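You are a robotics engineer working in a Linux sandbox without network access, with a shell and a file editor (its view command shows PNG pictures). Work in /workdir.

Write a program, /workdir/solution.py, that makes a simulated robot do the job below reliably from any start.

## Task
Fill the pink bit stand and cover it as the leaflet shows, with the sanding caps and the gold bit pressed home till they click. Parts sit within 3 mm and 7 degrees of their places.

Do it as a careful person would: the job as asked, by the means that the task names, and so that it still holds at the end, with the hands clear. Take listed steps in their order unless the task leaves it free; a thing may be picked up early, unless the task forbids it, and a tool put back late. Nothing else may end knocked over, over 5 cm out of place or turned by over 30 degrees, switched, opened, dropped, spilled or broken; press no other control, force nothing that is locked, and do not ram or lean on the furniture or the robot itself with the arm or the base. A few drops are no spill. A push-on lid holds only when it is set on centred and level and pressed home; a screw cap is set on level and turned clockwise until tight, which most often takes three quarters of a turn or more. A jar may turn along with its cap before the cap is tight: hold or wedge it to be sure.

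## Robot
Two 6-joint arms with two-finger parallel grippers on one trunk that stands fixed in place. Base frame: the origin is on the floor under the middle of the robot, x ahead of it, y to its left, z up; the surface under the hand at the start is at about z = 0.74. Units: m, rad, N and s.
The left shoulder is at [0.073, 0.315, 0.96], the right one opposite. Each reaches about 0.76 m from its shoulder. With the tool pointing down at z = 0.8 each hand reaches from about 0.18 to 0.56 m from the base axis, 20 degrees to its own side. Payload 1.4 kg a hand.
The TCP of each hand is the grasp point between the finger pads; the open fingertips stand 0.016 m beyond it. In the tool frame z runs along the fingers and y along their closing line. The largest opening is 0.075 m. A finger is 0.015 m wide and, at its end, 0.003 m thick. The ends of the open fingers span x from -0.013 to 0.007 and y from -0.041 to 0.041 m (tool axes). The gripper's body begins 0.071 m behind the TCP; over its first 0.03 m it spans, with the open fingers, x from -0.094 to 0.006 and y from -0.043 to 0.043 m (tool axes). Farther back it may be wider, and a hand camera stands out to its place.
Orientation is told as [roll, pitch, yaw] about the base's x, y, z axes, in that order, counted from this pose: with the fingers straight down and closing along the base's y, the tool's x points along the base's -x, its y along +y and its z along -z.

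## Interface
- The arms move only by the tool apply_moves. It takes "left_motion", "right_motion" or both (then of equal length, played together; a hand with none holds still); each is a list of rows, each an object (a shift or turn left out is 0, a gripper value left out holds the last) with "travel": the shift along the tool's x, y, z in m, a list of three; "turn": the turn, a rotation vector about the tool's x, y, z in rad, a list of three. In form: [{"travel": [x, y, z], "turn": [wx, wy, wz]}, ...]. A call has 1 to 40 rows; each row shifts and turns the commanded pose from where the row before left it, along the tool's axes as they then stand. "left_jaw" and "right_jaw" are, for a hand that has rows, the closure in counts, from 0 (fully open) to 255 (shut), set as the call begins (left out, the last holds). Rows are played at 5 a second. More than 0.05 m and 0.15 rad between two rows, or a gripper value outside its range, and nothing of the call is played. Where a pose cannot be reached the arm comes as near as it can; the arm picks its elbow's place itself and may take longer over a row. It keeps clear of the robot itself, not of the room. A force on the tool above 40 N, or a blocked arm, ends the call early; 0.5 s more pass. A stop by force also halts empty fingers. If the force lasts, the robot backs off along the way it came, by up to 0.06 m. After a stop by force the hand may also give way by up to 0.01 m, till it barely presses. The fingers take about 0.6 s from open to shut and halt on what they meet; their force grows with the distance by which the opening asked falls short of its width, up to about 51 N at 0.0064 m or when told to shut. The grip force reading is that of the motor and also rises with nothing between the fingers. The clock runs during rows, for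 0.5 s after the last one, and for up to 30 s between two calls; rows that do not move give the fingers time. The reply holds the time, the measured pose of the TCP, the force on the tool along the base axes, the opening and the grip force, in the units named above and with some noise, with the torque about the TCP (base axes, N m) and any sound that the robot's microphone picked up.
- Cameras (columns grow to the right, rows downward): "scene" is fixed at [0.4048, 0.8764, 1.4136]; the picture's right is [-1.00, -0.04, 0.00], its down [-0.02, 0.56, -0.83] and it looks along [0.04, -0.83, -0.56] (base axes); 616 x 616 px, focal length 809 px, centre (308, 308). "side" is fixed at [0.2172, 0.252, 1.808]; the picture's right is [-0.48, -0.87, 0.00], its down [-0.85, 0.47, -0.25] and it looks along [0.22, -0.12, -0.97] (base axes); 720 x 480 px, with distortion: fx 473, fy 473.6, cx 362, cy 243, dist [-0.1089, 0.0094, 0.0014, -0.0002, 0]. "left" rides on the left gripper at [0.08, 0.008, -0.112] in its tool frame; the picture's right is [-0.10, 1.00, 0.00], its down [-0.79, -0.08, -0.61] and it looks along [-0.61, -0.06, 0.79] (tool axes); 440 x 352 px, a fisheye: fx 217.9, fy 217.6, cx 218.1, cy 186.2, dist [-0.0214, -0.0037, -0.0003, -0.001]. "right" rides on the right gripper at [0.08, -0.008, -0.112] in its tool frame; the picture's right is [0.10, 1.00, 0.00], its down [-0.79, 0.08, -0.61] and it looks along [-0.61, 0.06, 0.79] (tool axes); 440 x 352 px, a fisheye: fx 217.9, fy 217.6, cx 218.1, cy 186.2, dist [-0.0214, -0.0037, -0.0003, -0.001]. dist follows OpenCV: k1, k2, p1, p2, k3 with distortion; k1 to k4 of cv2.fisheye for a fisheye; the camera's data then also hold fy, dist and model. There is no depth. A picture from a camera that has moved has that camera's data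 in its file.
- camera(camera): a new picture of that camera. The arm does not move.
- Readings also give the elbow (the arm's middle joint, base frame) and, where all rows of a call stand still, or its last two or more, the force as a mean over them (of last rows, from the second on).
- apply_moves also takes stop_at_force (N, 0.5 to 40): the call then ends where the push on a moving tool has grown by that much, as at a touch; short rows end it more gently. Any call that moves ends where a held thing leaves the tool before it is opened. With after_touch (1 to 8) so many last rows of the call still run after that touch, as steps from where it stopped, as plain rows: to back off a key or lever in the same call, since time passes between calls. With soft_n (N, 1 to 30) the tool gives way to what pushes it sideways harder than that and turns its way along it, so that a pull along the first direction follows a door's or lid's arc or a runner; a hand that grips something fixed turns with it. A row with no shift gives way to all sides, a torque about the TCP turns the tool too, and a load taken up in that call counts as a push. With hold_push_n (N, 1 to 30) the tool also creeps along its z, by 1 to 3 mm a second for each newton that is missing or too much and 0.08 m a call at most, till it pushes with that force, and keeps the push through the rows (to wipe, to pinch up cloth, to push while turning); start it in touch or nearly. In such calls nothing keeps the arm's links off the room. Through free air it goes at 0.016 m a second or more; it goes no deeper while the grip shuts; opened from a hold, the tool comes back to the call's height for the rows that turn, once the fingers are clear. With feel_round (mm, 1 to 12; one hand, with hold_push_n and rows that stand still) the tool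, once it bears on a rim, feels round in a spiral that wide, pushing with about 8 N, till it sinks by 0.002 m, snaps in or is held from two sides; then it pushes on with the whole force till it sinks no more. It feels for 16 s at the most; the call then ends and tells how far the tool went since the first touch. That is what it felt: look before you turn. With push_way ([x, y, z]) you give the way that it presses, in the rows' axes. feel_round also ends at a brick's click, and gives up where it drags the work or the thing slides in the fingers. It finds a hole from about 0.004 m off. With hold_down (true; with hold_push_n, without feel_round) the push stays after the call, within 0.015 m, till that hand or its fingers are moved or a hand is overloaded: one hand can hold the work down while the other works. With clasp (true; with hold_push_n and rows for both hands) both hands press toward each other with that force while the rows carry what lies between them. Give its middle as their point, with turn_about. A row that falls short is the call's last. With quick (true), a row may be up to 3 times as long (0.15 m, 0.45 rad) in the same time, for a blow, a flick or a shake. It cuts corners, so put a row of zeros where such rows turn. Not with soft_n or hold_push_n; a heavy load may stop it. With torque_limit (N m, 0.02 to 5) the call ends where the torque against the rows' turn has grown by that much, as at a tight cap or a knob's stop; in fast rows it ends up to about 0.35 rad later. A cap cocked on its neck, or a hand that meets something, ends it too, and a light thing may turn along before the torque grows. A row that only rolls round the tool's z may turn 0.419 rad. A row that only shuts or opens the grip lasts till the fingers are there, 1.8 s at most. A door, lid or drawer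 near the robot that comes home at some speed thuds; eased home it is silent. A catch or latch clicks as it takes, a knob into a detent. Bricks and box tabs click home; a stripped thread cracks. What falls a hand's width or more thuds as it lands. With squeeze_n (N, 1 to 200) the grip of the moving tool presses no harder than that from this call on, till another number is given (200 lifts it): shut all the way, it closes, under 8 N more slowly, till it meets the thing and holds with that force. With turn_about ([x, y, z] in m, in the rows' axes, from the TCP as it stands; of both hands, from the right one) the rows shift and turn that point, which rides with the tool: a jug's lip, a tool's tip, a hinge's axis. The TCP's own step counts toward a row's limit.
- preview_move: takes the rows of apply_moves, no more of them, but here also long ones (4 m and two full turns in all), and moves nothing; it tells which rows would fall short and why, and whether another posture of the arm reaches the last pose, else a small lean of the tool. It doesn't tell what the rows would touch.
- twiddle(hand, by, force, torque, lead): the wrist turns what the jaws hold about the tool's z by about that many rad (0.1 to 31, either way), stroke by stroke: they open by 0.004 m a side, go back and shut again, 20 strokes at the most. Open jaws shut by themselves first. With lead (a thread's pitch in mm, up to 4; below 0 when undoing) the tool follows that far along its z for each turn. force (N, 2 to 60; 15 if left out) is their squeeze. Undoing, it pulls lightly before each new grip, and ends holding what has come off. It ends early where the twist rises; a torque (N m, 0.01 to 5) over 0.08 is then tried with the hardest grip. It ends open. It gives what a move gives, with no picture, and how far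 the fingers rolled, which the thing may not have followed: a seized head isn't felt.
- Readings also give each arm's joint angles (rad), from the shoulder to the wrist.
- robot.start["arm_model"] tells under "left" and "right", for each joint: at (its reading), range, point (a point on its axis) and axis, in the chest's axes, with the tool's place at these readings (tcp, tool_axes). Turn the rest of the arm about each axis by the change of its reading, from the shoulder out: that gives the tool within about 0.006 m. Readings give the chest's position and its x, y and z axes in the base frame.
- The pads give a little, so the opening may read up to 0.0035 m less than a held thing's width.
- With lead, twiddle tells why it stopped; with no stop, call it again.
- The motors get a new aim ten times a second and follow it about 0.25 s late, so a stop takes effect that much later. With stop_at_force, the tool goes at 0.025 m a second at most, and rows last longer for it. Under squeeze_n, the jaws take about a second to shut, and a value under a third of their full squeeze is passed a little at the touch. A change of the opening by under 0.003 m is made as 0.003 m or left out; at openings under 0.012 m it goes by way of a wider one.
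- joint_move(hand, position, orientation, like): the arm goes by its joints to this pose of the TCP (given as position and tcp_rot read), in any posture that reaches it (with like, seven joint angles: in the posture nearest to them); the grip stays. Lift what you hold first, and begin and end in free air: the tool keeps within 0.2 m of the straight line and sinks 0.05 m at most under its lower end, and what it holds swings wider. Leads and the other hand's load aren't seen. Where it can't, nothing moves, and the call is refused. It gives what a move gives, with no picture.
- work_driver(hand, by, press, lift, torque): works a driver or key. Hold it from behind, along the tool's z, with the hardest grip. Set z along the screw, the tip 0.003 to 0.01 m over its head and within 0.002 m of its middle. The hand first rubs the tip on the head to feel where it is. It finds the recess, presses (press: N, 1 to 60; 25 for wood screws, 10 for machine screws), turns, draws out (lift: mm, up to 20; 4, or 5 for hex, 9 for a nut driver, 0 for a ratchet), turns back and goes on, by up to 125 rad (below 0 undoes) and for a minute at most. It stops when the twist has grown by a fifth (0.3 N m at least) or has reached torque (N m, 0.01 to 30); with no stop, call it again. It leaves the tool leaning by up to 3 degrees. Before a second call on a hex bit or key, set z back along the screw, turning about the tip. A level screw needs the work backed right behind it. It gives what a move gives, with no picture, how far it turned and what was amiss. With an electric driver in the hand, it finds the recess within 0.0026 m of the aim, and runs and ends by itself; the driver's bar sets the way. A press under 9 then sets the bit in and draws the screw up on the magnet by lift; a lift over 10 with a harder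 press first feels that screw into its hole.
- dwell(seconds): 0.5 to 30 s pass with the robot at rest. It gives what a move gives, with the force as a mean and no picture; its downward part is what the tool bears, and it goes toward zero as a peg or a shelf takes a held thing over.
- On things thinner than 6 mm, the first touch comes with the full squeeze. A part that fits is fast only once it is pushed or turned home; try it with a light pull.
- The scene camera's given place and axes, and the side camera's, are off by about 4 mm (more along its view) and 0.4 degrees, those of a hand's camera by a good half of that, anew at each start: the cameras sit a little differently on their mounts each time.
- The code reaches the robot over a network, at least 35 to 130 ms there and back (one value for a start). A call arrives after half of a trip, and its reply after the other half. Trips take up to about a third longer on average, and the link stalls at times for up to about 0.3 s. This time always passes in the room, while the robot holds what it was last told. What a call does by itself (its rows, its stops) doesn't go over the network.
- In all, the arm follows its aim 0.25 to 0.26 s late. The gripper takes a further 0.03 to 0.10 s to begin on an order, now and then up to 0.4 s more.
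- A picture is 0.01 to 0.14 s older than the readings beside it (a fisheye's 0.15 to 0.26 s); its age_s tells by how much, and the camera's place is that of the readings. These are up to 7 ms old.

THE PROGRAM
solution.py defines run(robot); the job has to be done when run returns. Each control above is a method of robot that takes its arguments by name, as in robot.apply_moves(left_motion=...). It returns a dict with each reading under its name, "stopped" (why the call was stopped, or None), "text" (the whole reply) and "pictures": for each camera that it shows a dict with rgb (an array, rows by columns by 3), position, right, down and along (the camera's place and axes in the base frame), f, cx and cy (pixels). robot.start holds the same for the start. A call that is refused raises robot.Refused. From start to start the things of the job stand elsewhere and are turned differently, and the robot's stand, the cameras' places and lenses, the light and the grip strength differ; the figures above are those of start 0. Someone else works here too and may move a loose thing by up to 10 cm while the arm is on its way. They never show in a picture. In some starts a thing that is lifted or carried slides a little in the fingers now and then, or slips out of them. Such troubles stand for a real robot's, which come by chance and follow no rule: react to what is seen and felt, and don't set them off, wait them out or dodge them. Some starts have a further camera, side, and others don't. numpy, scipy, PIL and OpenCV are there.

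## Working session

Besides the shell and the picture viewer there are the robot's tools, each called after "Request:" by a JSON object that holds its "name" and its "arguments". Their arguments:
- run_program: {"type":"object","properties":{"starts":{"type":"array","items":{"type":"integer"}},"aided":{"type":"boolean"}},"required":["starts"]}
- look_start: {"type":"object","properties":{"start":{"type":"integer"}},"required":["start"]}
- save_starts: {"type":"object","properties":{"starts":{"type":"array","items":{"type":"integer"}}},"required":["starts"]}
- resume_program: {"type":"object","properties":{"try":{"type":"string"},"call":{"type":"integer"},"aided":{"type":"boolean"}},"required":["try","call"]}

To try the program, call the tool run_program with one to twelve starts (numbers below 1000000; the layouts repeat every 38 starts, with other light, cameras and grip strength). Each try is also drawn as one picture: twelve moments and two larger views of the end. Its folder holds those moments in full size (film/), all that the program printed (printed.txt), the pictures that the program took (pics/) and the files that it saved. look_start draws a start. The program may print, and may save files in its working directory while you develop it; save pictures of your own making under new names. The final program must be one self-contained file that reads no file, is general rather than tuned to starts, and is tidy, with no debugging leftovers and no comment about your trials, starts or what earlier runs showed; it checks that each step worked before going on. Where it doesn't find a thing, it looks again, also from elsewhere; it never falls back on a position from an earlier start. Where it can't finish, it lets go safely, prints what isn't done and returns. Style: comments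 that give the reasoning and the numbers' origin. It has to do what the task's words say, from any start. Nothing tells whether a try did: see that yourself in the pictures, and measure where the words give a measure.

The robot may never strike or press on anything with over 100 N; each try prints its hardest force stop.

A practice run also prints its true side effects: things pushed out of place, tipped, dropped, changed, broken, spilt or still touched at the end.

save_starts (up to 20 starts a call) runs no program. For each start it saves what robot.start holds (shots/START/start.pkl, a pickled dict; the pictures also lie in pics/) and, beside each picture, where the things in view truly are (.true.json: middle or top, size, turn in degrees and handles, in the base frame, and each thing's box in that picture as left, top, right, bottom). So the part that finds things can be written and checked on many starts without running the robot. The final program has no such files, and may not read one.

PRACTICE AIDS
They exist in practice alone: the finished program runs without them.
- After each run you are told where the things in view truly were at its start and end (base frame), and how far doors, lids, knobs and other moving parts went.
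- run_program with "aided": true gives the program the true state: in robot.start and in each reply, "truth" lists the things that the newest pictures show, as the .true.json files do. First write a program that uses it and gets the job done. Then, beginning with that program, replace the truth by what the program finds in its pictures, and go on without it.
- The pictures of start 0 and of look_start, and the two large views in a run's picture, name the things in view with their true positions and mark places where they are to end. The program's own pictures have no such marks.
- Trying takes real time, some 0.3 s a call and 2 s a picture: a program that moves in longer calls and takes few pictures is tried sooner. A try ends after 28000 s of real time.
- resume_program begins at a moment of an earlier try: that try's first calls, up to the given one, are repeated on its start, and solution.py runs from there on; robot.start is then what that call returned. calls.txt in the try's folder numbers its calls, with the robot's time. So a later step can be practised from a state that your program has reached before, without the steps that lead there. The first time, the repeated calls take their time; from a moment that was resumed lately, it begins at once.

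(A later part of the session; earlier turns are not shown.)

```bash
cd /workdir; sed -n 275,335p src/k_job.py; cat src/f_rig.py
```

```text
        lags behind the command, by about a millimetre for 2.5 N. Returns the depth reached and the lag."""
        rig = self.rig
        free, asked = rig.push(hand), level - carry(rig.pose(hand), origin)[2]
        for depth in depths:
            rig.move(hand, -UP * (depth - asked), 0.004)
            asked, reached = depth, level - carry(rig.pose(hand), origin)[2]
            if asked - reached > (1.3 * MM if rig.push(hand) > free + 4.5 else 4 * MM):
                break
        return reached, asked - reached

    def watch_goal(self):
        """A picture of the holding hand; returns whether it tells where the goal is. The handpiece
        leans anew whenever it is touched, so its collet is sighted itself."""
        view = self.scene.look(self.grip.hand, self.scene.marks)
        if self.part.name != "gold":
            return bool(view.marks)
        found = find_collet([view], carry(self.stand(), self.collet), 6 * MM)
        if found is not None:
            self.collet = carry(inverse(self.stand()), found)
        return found is not None

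    def thread(self, pokes=12):
        """Feel for a hole with the held part's foot. Each poke that is stopped speaks against the ground
        it touched, and the next goes where the hole is then likeliest. Returns whether it went in."""
        rig, hand, foot = self.rig, self.grip.hand, self.grip.held[:3, 3]
        ahead = unit((rig.pose(hand)[:3, 2] - rig.pose(hand)[:3, 0]) * (1, 1, 0))
        axes = np.array([ahead, cross(UP, ahead)])
        steps = np.arange(-5, 5.1, 0.25)
        spots = grid(steps, steps, 0)[..., :2]
        chance = np.exp(-np.sum((spots / (1.1, 0.9)) ** 2, -1) / 2) + 0.04 * np.exp(-np.sum(spots ** 2, -1) / 12)
        spots = self.bias[hand] + spots * self.socket(self.part).play
        for poke in range(pokes):
            if poke % 3 == 0 or self.part.name == "gold":
                self.watch_goal()
            socket = self.socket(self.part)
            mouth = carry(self.stand(), socket.mouth)
            spot = spots.reshape(-1, 2)[ndimage.gaussian_filter(chance, 2).argmax()]
            rig.bring(hand, foot, mouth + spot @ axes + UP * 3.5 * MM)
            rig.settle(hand, foot, mouth + spot @ axes + UP * 2.5 * MM, 0.5 * socket.play, 3)
            start = axes @ (carry(rig.pose(hand), foot) - mouth)
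            depth, lag = self.sink(hand, foot, mouth[2], np.linspace(3 * MM, socket.let_go, int(socket.let_go / (2.8 * MM)) + 1))
            self.tracker.loosen("stand", TOUCHED / 2)
            end = axes @ (carry(rig.pose(hand), foot) - mouth)
            DEV.log("poke", spot / MM, start / MM, end / MM, "depth", round(depth / MM, 1), "lag", round(lag / MM, 1), "push", rig.push(hand), DEV.truth(self.part, self, carry(rig.pose(hand), foot)))  #DEV
            self.still_held()
            if depth > socket.sure:
                self.bias[hand] = self.bias[hand] + 0.3 * (end - self.bias[hand]) * (MM / socket.play) ** 2
                return True
            for touched in (start, end):
                chance *= 1 - 0.7 * np.exp(-np.sum(((spots - touched) / (0.65 * socket.play)) ** 2, -1) / 2)
            rig.move(hand, UP * (depth + lag + 7 * MM))
        return False

    def press(self, hand, origin, most, clicks, step=2.2 * MM):
        """Push straight down until more than so many clicks have been heard or the force is reached. The
        soft arm would slide outward under the load, so each step also takes back the drift. Returns
        whether the tool met anything: it may seem to sink by 0.6 mm for each newton, but not by more."""
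        rig = self.rig
        spot = carry(rig.pose(hand), origin)
        for _ in range(30):
            moved = carry(rig.pose(hand), origin) - spot
from e_room import *


# ---------------------------------------------------------------- moving and looking

class Setback(Exception):
    """A step did not work; the job takes stock and tries again."""


def attempt(action, *args):
    """Do something; returns whether it worked."""
    try:
        action(*args)
        return True
    except Setback as setback:
        print("Setback:", setback)
        DEV.log("!!!!! SETBACK", setback)  #DEV
        return False


def persist(action, *args):
    return any(attempt(action, *args) for _ in range(3))


NO_LOAD = np.zeros((0, 4))
# Out at the side, where a hand is in nobody's way.
PARKED = {hand: placed(tool_axes(side * 10 * DEG, 20 * DEG), np.array([0.27, side * 0.45, 0.96]))
          for hand, side in (("left", 1), ("right", -1))}
SAG = 0.035                        # in free air a hand is never this far from its command
TRAVEL_ROOM = 0.02                 # the tool cuts corners by about this much at full speed


def hand_clouds(pose, opening):
    """A hand as convex pieces: each finger in two (its flare is hollow), then the boxes."""
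    points = hand_points(opening)
    fingers, boxes = points[:-27 * len(HAND_BOXES)], points[-27 * len(HAND_BOXES):]
    pieces = [fingers[(side * fingers[:, 1] > 0) & part]
              for side in (-1, 1) for part in (fingers[:, 2] > -0.034, fingers[:, 2] < -0.03)]
    return [carry(pose, p) for p in pieces + np.split(boxes, len(HAND_BOXES))]


def ball_cloud(balls):
    corners = unit(np.array(np.meshgrid(*[(-1, 0, 1)] * 3)).reshape(3, -1).T)
    return (balls[:, None, :3] + balls[:, None, 3:] * corners).reshape(-1, 3)


class Rig:
    """Both arms. Poses are true ones, in the world's frame; only the rows go by the motors' readings."""

    def __init__(self, robot):
        self.robot, self.reply = robot, robot.start
        self.tracker = Tracker()
        self.arms = self.tracker.arms
        self.aim = {hand: reading_pose(self.reply, hand) for hand in HANDS}     # what is commanded
        self.q = {hand: self.arms[hand].read_angles(self.aim[hand]) for hand in HANDS}
        self.gain = {hand: np.ones(3) for hand in HANDS}
        self.clicks = 0                    # how many have been heard
        for hand in HANDS:
            self.arms[hand].mount = inverse(self.aim[hand]) @ View(hand, robot.start["pictures"][hand]).told
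        self.tracker.apply(0)

    def pose(self, hand):
        return self.arms[hand].pose(self.q[hand])

    def opening(self, hand):
        return max(round(self.reply[hand + "_opening"], 4), 1e-4)

    def play(self, hand, postures, hold=1, jaw=None, **options):
        """Command the postures, one to a row, and stay at the last one for some more rows."""
        arm = self.arms[hand]
        poses = [arm.read_pose(limited(q, arm.read_angles(self.aim[hand]))) for q in postures]
        poses += (poses or [self.aim[hand]])[-1:] * hold
        if jaw is not None:
            options[hand + "_jaw"] = int(round(255 * (1 - min(jaw / WIDE_OPEN, 1))))
        for first in range(0, len(poses), 40):
            chain = [self.aim[hand]] + poses[first:first + 40]
            steps = [twist(inverse(a) @ b) for a, b in zip(chain, chain[1:])]
            rows = [{"travel": s[:3].tolist(), "turn": s[3:].tolist()} for s in steps]
            try:
                self.reply = self.robot.apply_moves(**{hand + "_motion": rows}, **options)
            except self.robot.Refused as refusal:
                raise Setback(f"a move was refused: {refusal}")
            self.aim[hand] = chain[-1]
            self.clicks += sum(line.startswith("heard") and ("snap" in line or "click" in line)
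                               for line in self.reply["text"].splitlines())
            for h in HANDS:
                q = self.arms[h].read_angles(reading_pose(self.reply, h))
                self.tracker.joints_turned(h, q - self.q[h])
                self.q[h] = q
            trouble = self.reply["stopped"] or ("out of reach" in self.reply["text"] and "out of reach")
            if trouble:                      # the robot then goes on from where it is; a stop holds both arms
                for h in HANDS if self.reply["stopped"] else [hand]:
                    self.aim[h] = reading_pose(self.reply, h)
                if len(postures) or self.reply["stopped"]:
                    raise Setback(f"the {hand} arm stopped: {trouble}")

    def push(self, hand):
        """The upward force on the tool; the joints' friction is in it."""
        return self.reply[hand + "_contact_force"][2]

    def jaws(self, hand, opening, **options):
        self.play(hand, [], hold=3, jaw=opening, **options)

    def grasp(self, hand, force):
        """Shut the jaws and return how wide they stay. The jolt of their first touch may stop the call."""
        persist(lambda: self.play(hand, [], hold=6, jaw=0, squeeze_n=force))
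        return self.opening(hand)

    def follow(self, hand, path, pace=0.04, **options):
        """Play a finely drawn path, slowly at both ends. What the command is ahead of the arm (its
        sag and friction) is kept, so that the tool does not jump at the start."""
        arm = self.arms[hand]
        path = path + arm.read_angles(self.aim[hand]) - self.q[hand]
        poses = arm.read_pose(path)
        # A row may hold 0.05 m and 0.15 rad, so a radian counts as a third of a metre.
        way = np.cumsum([0] + [max(d, a / 3) for d, a in map(gap, poses, poses[1:])])
        marks = [0]
        while marks[-1] < way[-1] or len(marks) < 2:
            marks.append(marks[-1] + min(pace, 0.01 + 0.8 * marks[-1], 0.005 + 0.6 * (way[-1] - marks[-1])))
        self.play(hand, np.stack([np.interp(marks[1:], way, joint) for joint in path.T], 1), **options)

    def straight(self, hand, start, goal):
        """Postures along the straight line between two poses."""
        d, a = gap(start, goal)
        steps = np.linspace(0, 1, int(max(d / 0.01, a / 0.05)) + 2)
        return self.arms[hand].angles(np.array([blend(start, goal, t) for t in steps]))

    def move(self, hand, step, pace=0.02, **options):
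        """Shift the tool in a straight line. It keeps the orientation that the soft wrist gives it."""
        path = self.straight(hand, self.pose(hand), shifted(self.pose(hand), step))
        if leeway(path).min() < min(leeway(path[0]), 0.02) - 0.02:
            raise Setback("a straight move is out of reach")
        self.follow(hand, path, pace, **options)

    def bring(self, hand, origin, goal, pace=0.02):
        """Take a point of the tool straight to a place."""
        self.move(hand, goal - carry(self.pose(hand), origin), pace)

    def rise(self, hand, height):
        """Go straight up, as far as the arm can."""
        path = self.straight(hand, self.pose(hand), shifted(self.pose(hand), UP * height))
        free = leeway(path) > min(leeway(path[0]), 0.04) - 0.02
        self.follow(hand, path[:np.cumprod(free).sum()], 0.02)

    def settle(self, hand, origin, goal, within=0.7 * MM, tries=4):
        """Correct until a point of the tool is at the goal; returns what is still missing. Friction
        leaves some 0.6 mm at random after each move, so a full correction would only chase that."""
        for left in range(tries, -1, -1):
            miss = goal - carry(self.pose(hand), origin)
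            if norm(miss) < within or not left:
                return miss
            step = 0.8 * miss * min(1, 0.012 / norm(miss))
            self.play(hand, [self.arms[hand].read_angles(shifted(self.aim[hand], step))], hold=0)

    def align(self, hand, goal, origin):
        """Go to a pose nearby, correcting the tool's turn as well as the place of a point of it."""
        for _ in range(4):
            self.follow(hand, self.straight(hand, self.pose(hand), goal), 0.015, hold=0)
            if gap(self.pose(hand), goal)[1] < 0.25 * DEG:
                break
        self.settle(hand, origin, carry(goal, origin), 0.5 * MM)

    def room_for(self, hand, postures, room, opening, load=NO_LOAD):
        """Least distance of the hand and its load (balls in the tool's frame) from anything."""
        poses = self.arms[hand].pose(postures)
        other = arm_balls(self.arms[OTHER[hand]], self.q[OTHER[hand]])
        least = [room.clearance(poses, opening), height_of_hand(poses, opening),
                 ball_gap(arm_balls(self.arms[hand], postures), other)]
        if len(load):
            centres = carry_all(poses, load[:, :3])
            least.append((np.minimum(room.distance(centres), centres[..., 2] - TABLE) - load[:, 3]).min(1))
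        return np.min(least, 0)

    def travel(self, hand, goal, room, load=NO_LOAD, jaw=None):
        """Go to a pose by the joints: directly if that is clear, else over the top or by the side."""
        arm, ends = self.arms[hand], (self.pose(hand), goal)
        opening = round(max(self.opening(hand), jaw or 0), 3)
        DEV.aim(self, hand)  #DEV
        if gap(self.aim[hand], arm.read_pose(self.q[hand]))[0] > SAG:         # the record of the command is amiss
            self.aim[hand] = arm.read_pose(self.q[hand])
        routes = []
        for via in ([], [arm.angles(PARKED[hand])]):
            for lift in (0, 0.03, 0.06, 0.1, 0.15):
                lines = (self.straight(hand, M, shifted(M, UP * np.clip(0.98 - M[2, 3], 0, lift))) for M in ends)
                # Where the wrist can bend no further the tool swings out, and still gains height.
                up, down = (limited(line, line[0]) for line in lines)
                corners = [up[-1], *via, down[-1]]
                legs = [np.linspace(a, b, int(np.abs(b - a).max() / 0.04) + 2) for a, b in zip(corners, corners[1:])]
                path = np.concatenate([up, *legs, down[::-1]])
                clear = self.room_for(hand, path, room, opening, load)
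                way = np.r_[0, np.cumsum(norm(np.diff(arm.pose(path)[:, :3, 3], axis=0)))]
                wanted = np.minimum(np.minimum(clear[0] + way / 4, clear[-1] + (way[-1] - way) / 4), TRAVEL_ROOM)
                wanted[:len(up) - 1], wanted[len(path) - len(down) + 1:] = wanted[0], wanted[-1]
                routes.append(((clear - wanted).min() - 0.02 * len(via), path))
                if (clear - wanted).min() > -2 * MM:
                    return self.follow(hand, path, jaw=jaw, hold=2)
        short, path = max(routes, key=lambda route: route[0])
        if short < -0.8 * TRAVEL_ROOM:
            raise Setback("no clear way for the " + hand + " hand")
        self.follow(hand, path, pace=0.02, jaw=jaw, hold=2)

    def viewpoints(self, hand, target, room, distances):
        """Clear poses from which a hand's camera sees a point above its fingers: (poses, sight lines)."""
        arm = self.arms[hand]
        azimuth, tilt, distance = (a.ravel() for a in np.meshgrid(
            bearing(hand, target) + np.arange(-120, 121, 15) * DEG, np.arange(-35, 61, 12) * DEG, distances))
        # The nearer the point, the higher in the picture it has to be for the fingers to pass over it.
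        rise = np.interp(distance, (0.13, 0.2), (36 * DEG, 22 * DEG))
        sight = np.stack([0 * rise, -np.sin(rise), np.cos(rise)], 1) * distance[:, None] @ arm.true_mount[:3, :3].T
        turns = tool_axes(azimuth, tilt)
        sight = np.einsum("nij,nj->ni", turns[:, :3, :3], sight)
        poses = placed(turns, target - sight, arm.true_mount[:3, 3])
        q = arm.angles(poses)
        # With the elbow nearly straight, the joints' friction reads as a force that can stop a move.
        good = (leeway(q) > 0.12) & (q[:, 2] > LOW_LIMIT[2] + 0.33) & (poses[:, 0, 3] > 0.2)
        good[good] = self.room_for(hand, q[good], room, round(self.opening(hand), 3)) > 0.022
        return poses[good], sight[good]

    def picture(self, hand):
        """A picture of a hand's camera, less its own fingers."""
        view = View(hand, self.robot.camera(camera=hand)["pictures"][hand])
        if self.opening(hand) > WIDE_OPEN - MM:
            self.tracker.see_fingers(view, hand, self.q[hand])
        view.pose = self.tracker.camera(hand, self.q[hand])
        view = view.without(hand_clouds(self.pose(hand), self.opening(hand))[:6], 1)
        self.gain[hand] = view.balance(self.gain[hand])
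        return view

    def look(self, hand, marks, covers=()):
        """Take a picture and learn from the landmarks in it. covers are clouds of things that hide them."""
        view, other = self.picture(hand), OTHER[hand]
        links = arm_balls(self.arms[other], self.q[other])[:6]
        view = view.without(hand_clouds(self.pose(other), self.opening(other)) + [ball_cloud(links)], 4)
        bare = view.without(covers, 2)
        marks = sorted(marks, key=lambda name: -self.tracker.prominence(bare, name))
        view.marks = [name for name in marks if self.tracker.follow(bare, hand, self.q[hand], name)]
        view.pose = self.tracker.camera(hand, self.q[hand])
        return view
```

```bash
cd /workdir; cat src/j_scene.py
```

```text
from i_gauge import *


# ---------------------------------------------------------------- what is where

LANDMARK_BOXES = {"tray": TRAY_BOXES, "stand": STAND_BOXES + [CUP_BOX], "plate": [PLATE_BOX, HOLDER_BOX],
                  "cover": [COVER_BOX, KNOB_BOX]}
LEAFLET = Box((-0.006, -0.228, -0.1), (0.3, 0.228, 0.31), None, frame(rot(EY * 32 * DEG)))
# The robot keeps its hands off its own plinth and shoulders; this is that reach, plus 15 mm.
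OWN_BODY = [Box((-1, -0.46, 0), (0.195, 0.46, 0.885)), Box((-1, -0.38, 0), (0.12, 0.38, 1.3))]
# Until a thing is found, the hands keep out of all the room in which it may be. The tops are 30 mm
# over the things', as the arms are not yet learnt then.
UNSEEN = {"tray": Box((0.3, -0.1, 0), (0.8, 0.6, 0.82)), "stand": Box((0.3, -0.4, 0), (0.8, 0.3, 0.82)),
          "plate": Box((0.45, -0.5, 0), (0.8, -0.05, 0.88)), "cover": Box((0.3, -0.55, 0), (0.8, -0.05, 0.85))}
FAR_SIDE = Box((0, -0.7, -0.1), (0.3, 0.7, 0.4), None, flat_frame(0.615, 0, 0) @ LEAFLET.M)
FAIR_FIT = 0.3                     # true parts score some 0.6 to 1, shadows and prints less


def best_pose(part, patches, seed, starts):
    """Fit a part from a wide search and from some likely poses; then try it the other way round."""
    tries = [Fit(part, patches, centre, axis, 1.5 * MM, 0.2) for centre, axis in starts]
    if seed is not None:
        tries.append(Fit(part, patches, seed, UP, 3 * MM, 2))
    best = max(tries, key=lambda fit: fit.score)
    flipped = Fit(part, patches, best.centre, -best.axis, 1.5 * MM, 0.25)
    return max(best, flipped, key=lambda fit: fit.score)


def find_parts(views, boxes, parts, low, high, taken, ghosts):
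    """Poses for parts of one colour between two corners, as {part: fit}. taken are balls that other
    parts fill; ghosts are places where the fingers found nothing."""
    colour = parts[0].colour
    seeds = [p.centre for p in parts if p.centre is not None]
    peaks = colour_peaks(views, boxes, colour, low, high, 9 if colour == "mandrel" else len(parts) + 2)
    for score, peak in peaks:
        if score > 0.3 * peaks[0][0] and all(norm(peak - seed) > 7 * MM for seed in seeds):
            seeds.append(peak)
    places = []
    for seed in seeds:
        patches, fits = Patches(views, seed, colour, boxes, taken), {}
        for part in sorted(parts, key=lambda p: "medium" not in p.name):
            # Standing on end is so narrow a niche that a wide search may pass it by.
            starts = [(seed, UP)] + [(f.centre, f.axis) for f in fits.values()][:1]
            starts += [(p.centre, p.axis) for p in parts if p.centre is seed]
            fits[part] = fit = best_pose(part, patches, seed if part.is_cap or not fits else None, starts)
            fit.merit -= 0.12 * sum(norm(fit.centre - ghost) < 8 * MM for ghost in ghosts)
            if fit.merit < FAIR_FIT - 0.12:
                break
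        places.append(fits)
    kept = []
    for fits in sorted(places, key=lambda fits: -max(f.merit for f in fits.values())):
        best = max(fits.values(), key=lambda f: f.merit)
        if best.merit > FAIR_FIT and np.all(norm(taken[:, :3] - best.centre) > taken[:, 3] + 2 * MM):
            kept.append(fits)
            taken = np.r_[taken, [np.r_[best.centre, 6 * MM]]]
    merit = np.array([[fits[p].merit if p in fits else 0 for fits in kept] for p in parts]).reshape(len(parts), -1)
    merit[merit < FAIR_FIT - 0.05] = 0
    return {parts[i]: kept[j][parts[i]] for i, j in zip(*linear_sum_assignment(-merit)) if merit[i, j] > 0}


def nose_edges(top, eye):
    """The handpiece's nose: its rim and its hole, the foot and the sides of its neck, and the cone below."""
    toward, ring = unit((eye - top) * (1, 1, 0)), circle(16)
    rings = ((5.8, 0, ring), (3.1, 0, ring[::2]), (5.8, 14, ring[ring @ toward > 0.3]))
    edges = [Edges(top + (r * c - depth * UP) * MM, cross(UP, c), c, LIGHT) for r, depth, c in rings]
    for side in (cross(UP, toward), cross(toward, UP)):
        for a, b in ((5.8 * side - 2 * UP, 5.8 * side - 13 * UP), (7 * side - 15 * UP, 9 * side - 26 * UP)):
            edges.append(Edges(top + np.linspace(a, b, 6) * MM, unit(b - a), side, LIGHT))
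    return Edges.join(edges)


def nose_scores(view, top, shifts):
    """How well the nose shows when shifted: 0.15 to 0.45 where it is, and under 0.1 elsewhere. The steel
    mirrors the room, so an edge counts whichever side is darker; the top face is of one even grey."""
    image = cv2.GaussianBlur(np.log(view.rgb + 20), (0, 0), 0.7)
    moved = (view.project(top + shifts) - view.project(top[None]))[:, None]
    uv, normal = nose_edges(top, view.eye).in_picture(view)
    over, along = (norm(view.read(uv + moved + 0.8 * way, image) - view.read(uv + moved - 0.8 * way, image))
                   for way in (normal, normal[:, ::-1] * (1, -1)))
    face = view.read(view.project(top + 4.5 * MM * circle(12)) + moved, image)
    uneven = np.minimum(norm(face - np.median(face, 1, keepdims=True)), 0.3).mean(1)
    return np.mean((over - along) / (over + along + 0.08) * view.shows(uv + moved), 1) - uneven


def find_collet(views, guess, reach):
    """The middle of the handpiece's top, or None. Its height is known twice as well as the rest, which
    settles what a single view leaves open."""
    if not views:
        return None
    axes = np.array(across(unit(guess - views[0].eye)))
    axes = np.linalg.solve(axes * (4, 4, 1) @ axes.T, axes * (4, 4, 1))
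    found = guess
    for step, half in ((0.6 * MM, reach), (0.2 * MM, 0.8 * MM)):
        steps = np.arange(-half, half + step / 2, step)
        heights = steps[np.abs(steps) < 3 * MM] if len(views) > 1 else 0
        shifts = np.stack(np.meshgrid(steps, steps, heights), -1).reshape(-1, 3)
        shifts = shifts if len(views) > 1 else shifts[:, :2] @ axes
        scores = np.mean([nose_scores(view, found, shifts) for view in views], 0)
        found = found + shifts[np.argmax(scores - ((found + shifts - guess) / (0.04, 0.04, 0.02)) ** 2 @ np.ones(3))]
    DEV.log("collet", len(views), round(scores.max(), 2), (found - guess) / MM)  #DEV
    return found if scores.max() > 0.11 else None


CLOSE, WIDE = (0.15, 0.18, 0.22), (0.25, 0.29, 0.33)       # distances to look from
SPOTS = grid([0.3, 0.45, 0.6], np.arange(-0.45, 0.5, 0.18), TABLE + 0.01).reshape(-1, 3)     # views that span the table
USUAL = {"tray": (0.48, 0.2), "stand": (0.47, 0), "plate": (0.54, -0.28), "cover": (0.48, -0.3)}   # where to look first
HAZE = Box((0.33, -0.7, 0), (0.9, 0.7, TABLE + 0.025))     # a hand that only looks stays over whatever may lie there


class Scene:
    """What is known of the things on the table, and the looking that keeps it true."""

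    def __init__(self, rig):
        self.rig, self.tracker, self.parts = rig, rig.tracker, make_parts()
        self.seats = {}                    # for each part that is in its place, its frame in the stand's
        self.loads = dict.fromkeys(HANDS, NO_LOAD)
        self.ghosts = []
        self.leaflet = FAR_SIDE
        self.surveyed = None               # where the tray was when all round it was last looked over
        self.marks = ("stand",)            # the landmarks that tell where the stand is

    def boxes(self, *but):
        return [box.at(self.tracker.body(name)) for name in self.tracker.anchor if name not in but
                for box in LANDMARK_BOXES[name]]

    def balls(self, *but):
        return np.concatenate([NO_LOAD] + [p.balls() for p in self.parts.values()
                                           if p.centre is not None and p not in but])

    def fixed(self, *but):
        boxes = self.boxes(*but)
        unseen = [box for name, box in UNSEEN.items() if name not in self.tracker.anchor or
                  name == "tray" and self.surveyed is None]
        return Room(boxes + unseen + OWN_BODY + [self.leaflet], map(box_balls, boxes))

    def loose(self, *but):
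        return Room([], [self.balls(*but)])

    def room(self, *but):
        return Room(self.fixed(*but).boxes, [self.balls(*but)])

    def stow(self, hand):
        """Park a hand. If the other is in its way, that one goes first."""
        def park(hand):
            if gap(self.rig.pose(hand), PARKED[hand])[0] > 0.04:
                self.rig.travel(hand, PARKED[hand], self.room(), self.loads[hand])

        if not attempt(park, hand):
            park(OTHER[hand])
            park(hand)

    def look(self, hand, marks=("tray", "stand")):
        covers = [ball_cloud(balls) for p in self.parts.values() if p.centre is not None
                  for balls in np.split(p.balls(), [4] if p.is_bit else [])]       # head and shank apart
        covers += [carry(self.rig.pose(h), ball_cloud(load)) for h, load in self.loads.items() if 0 < len(load) < 20]
        view = self.rig.look(hand, marks, covers)
        for name, seat in self.seats.items():
            self.parts[name].put(self.tracker.body("stand") @ seat)
        if "plate" in view.marks and self.parts["handpiece"].last is None and "handpiece" not in self.seats:
            self.parts["handpiece"].put(self.tracker.body("plate") @ frame(None, HOLDER))
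        DEV.view(view, self)  #DEV
        return view

    def sight_tray(self, hand, guess):
        """The tray's frame while it is pulled at, and whether it showed. It need not lie flat then, so
        nothing is learnt from it."""
        view = self.look(hand, ())
        local = view.seen_from(guess)
        edges = tray_edges(local.eye)
        if local.shows(local.project(edges.point)).sum() >= 25:
            for spread in (0.5 * IN_HAND, 2 * IN_HAND):
                match = Match(local, edges, np.diag(spread ** 2))
                DEV.log("   tray share", match.share, match.support)  #DEV
                if match.share > 0.33:
                    return view.pose @ match.seen, True
        return guess, False

    def scan(self, target, count, distances=CLOSE, marks=None, hand=None, steep=52 * DEG, jaw=0.004):
        """Pictures of a point from some clear, near and unlike places."""
        rig = self.rig
        marks = marks or (list(LANDMARKS) if target[1] < -0.2 else ("tray", "stand"))
        hand = hand or ("left" if target[1] > 0 else "right")
        if not len(self.loads[OTHER[hand]]):
            self.stow(OTHER[hand])
        room = self.room()
        room.boxes.append(HAZE)
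        poses, sight = rig.viewpoints(hand, target, room, distances)
        if not len(poses):
            poses, sight = rig.viewpoints(hand, target, room, WIDE)
        if not len(poses):
            return []
        lines = target - sight[:, None] * np.geomspace(0.08, 0.6, 10)[:, None]
        hidden = np.any(self.room("cover").near(target, 0.2).distance(lines) < MM, 1)
        way, postures = unit(sight), rig.arms[hand].angles(poses)
        worth = (-1.2 * np.log(norm(sight)) - 0.7 * hidden - 0.7 * np.abs(np.arcsin(-way[:, 2]) - steep)
                 + 0.15 * RANDOM.random(len(poses)))
        views, novelty = [], np.ones(len(poses))
        for _ in range(count + 3):
            i = np.argmax(worth + 1.3 * novelty - 0.08 * np.abs(postures - rig.q[hand]).max(1))
            novelty = np.minimum(novelty, angle(way, way[i]))
            if attempt(rig.travel, hand, poses[i], room, NO_LOAD, jaw):
                views.append(self.look(hand, marks))
            if len(views) == count:
                break
        return views

    def spots(self, near):
        return SPOTS[np.argsort(norm(SPOTS[:, :2] - near[:2]))]

    def find_landmark(self, name, hand=None, **options):
        """Two pictures of a landmark from afar, at first where it was or usually is, then anywhere."""
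        first = self.tracker.body(name)[:3, 3] if name in self.tracker.anchor else np.r_[USUAL[name], TABLE]
        marks = [m for m in LANDMARKS if m == name or m in ("tray", *self.marks) and m in self.tracker.anchor]
        for spot in [first, first, *self.spots(first)]:
            views = self.scan(spot, 2, WIDE, marks, hand if spot is first else None, 60 * DEG, **options)
            if any(name in view.marks for view in views):
                return views
        raise Setback("the " + name + " is not to be seen")

    def survey(self):
        """Find everything. The first pictures are taken with open jaws, which place the cameras."""
        for hand in HANDS:
            self.stow(hand)
        views = self.find_landmark("tray", "left", jaw=WIDE_OPEN) + self.find_landmark("stand", "left", jaw=WIDE_OPEN)
        others = [view for name in ("stand", "plate", "cover") for view in self.find_landmark(name, "right", jaw=WIDE_OPEN)]
        edge = find_leaflet(views + others)
        self.leaflet = FAR_SIDE if edge is None else LEAFLET.at(edge)
        self.survey_parts(views)

    def survey_parts(self, views=()):
        """The parts are in the tray or spilt round it."""
        middle = self.tracker.body("tray")[:3, 3] + UP * 0.015
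        views = [*views, *self.scan(middle, 6, (0.18, 0.2, 0.23), hand="left")]
        self.update([view for view in views if "tray" in view.marks], middle, 0.19)
        self.surveyed = self.tracker.body("tray")

    def update(self, views, centre, reach, wanted=None):
        """Take in what some views show within reach of a point. The rings have the bits' colours."""
        views = [view.without([carry(self.tracker.body("stand"), hole + 0.009 * circle(12))
                               for hole in HOLES.values()], 0) for view in views]
        boxes = self.boxes("cover")
        low, high = np.r_[centre[:2] - reach, TABLE + 3 * MM], np.r_[centre[:2] + reach, TABLE + 0.06]
        for colour in COLOURS[BACKGROUNDS:]:
            group = [p for p in self.parts.values() if p.colour == colour and p.name not in self.seats
                     and (p.centre is None or norm((p.centre - centre)[:2]) < reach - 0.01)]
            doubtful = [p for p in group if p.centre is None or p is wanted or not self.unmoved(p, views, boxes)]
            if doubtful:
                found = find_parts(views, boxes, group, low, high, self.balls(*group), self.ghosts)
                for part in group:
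                    if part in found:
                        part.take_fit(found[part].centre, found[part].axis, boxes)
                        DEV.fit(part, found[part], self)  #DEV
                    elif part.centre is not None:
                        DEV.log("lost", part.name)  #DEV
                        part.lose(part.centre)

    def unmoved(self, part, views, boxes):
        fit = Fit(part, Patches(views, part.centre, part.colour, boxes, NO_LOAD), part.centre, part.axis, MM, 0.05)
        return fit.visible < 0.4 or fit.merit > FAIR_FIT + 0.1 and norm(fit.centre - part.centre) < 2.5 * MM

    def locate(self, part):
        """Look afresh at a part and its neighbours; search the table if it is not where it was."""
        near = next(p for p in (part.centre, part.last, self.tracker.body("tray")[:3, 3]) if p is not None)
        for spot in [near, near, *self.spots(near)]:
            if part.centre is None:
                self.update(self.scan(spot, 4 if spot is near else 3, (0.2, 0.23, 0.26)), spot, 0.15)
            if part.centre is not None:
                views = self.scan(part.centre, 3)
                by_tray = part.axis[2] > 0.6 or norm(part.centre - self.tracker.body("tray")[:3, 3]) < 0.11
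                if by_tray and not any("tray" in view.marks for view in views):
                    self.find_landmark("tray")
                self.update(views, part.centre, 0.06, part)
            if not alike(self.surveyed, self.tracker.body("tray")):        # and so has what was in it
                self.survey_parts()
                continue
            if part.centre is not None:
                return
        raise Setback("the " + part.name + " is not to be found")

    def locate_collet(self, mark, top, hand="right"):
        """The middle of the handpiece's top, which is near a point in a landmark's frame."""
        marks = self.marks if mark == "stand" else ("tray", "stand", "plate")
        for again in (False, True):
            if again:
                self.find_landmark(mark, hand)
            views = self.scan(carry(self.tracker.body(mark), top), 3, CLOSE, marks, hand, 45 * DEG)
            found = find_collet(views, carry(self.tracker.body(mark), top), 9 * MM)
            if found is not None:
                return found
        raise Setback("the handpiece's top is not to be seen")

    def recheck(self, part, hand):
        """From over a part, just before the hand goes down: by how much it lies off, as this hand sees it."""
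        view = self.look(hand)
        if part.colour not in PALETTE:
            return np.zeros(3)
        patches = Patches([view], part.centre, part.colour, self.boxes("cover"), NO_LOAD)
        if not patches.views:
            return np.zeros(3)
        steps = np.arange(-4, 4.1, 0.4) * MM
        shifts = grid(steps, steps, 0).reshape(-1, 3)
        head, _, visible = patches.judge(part, part.centre + shifts, np.tile(part.axis, (len(shifts), 1)))
        quality = head / (visible + 0.05) + 0.3
        i = np.argmax(quality - (norm(shifts) / (10 * MM)) ** 2)
        DEV.log("recheck", round(quality[i], 2), round(visible[i] / patches.weight[0], 2), shifts[i] / MM, view.marks)  #DEV
        if visible[i] < 0.6 * patches.weight[0]:
            return np.zeros(3)
        if quality[i] < 0.12:
            raise Setback("the " + part.name + " is no longer where it was")
        return 0.7 * shifts[i] * (quality[i] > FAIR_FIT)

    def seat_error(self, part, seat, views, within):
        """How far a part is from a seat in the stand (its frame there), or None if it is not about."""
        goal = self.tracker.body("stand") @ seat
        centre, boxes = carry(goal, UP * part.middle), self.boxes("cover")
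        patches = Patches(views, centre, part.colour, boxes, NO_LOAD)
        fit = max((Fit(part, patches, centre + UP * h, UP, 0.3 * within, 0.06) for h in (0, 5 * MM)), key=lambda f: f.score)
        DEV.log("seat", part.name, round(fit.merit, 2), round(fit.quality, 2), round(fit.visible, 2), (fit.centre - centre) / MM, round(angle(fit.axis, UP) / DEG))  #DEV
        if fit.quality > FAIR_FIT and norm((fit.centre - centre)[:2]) < within and fit.axis[2] > 0.9:
            return fit.centre - centre
```

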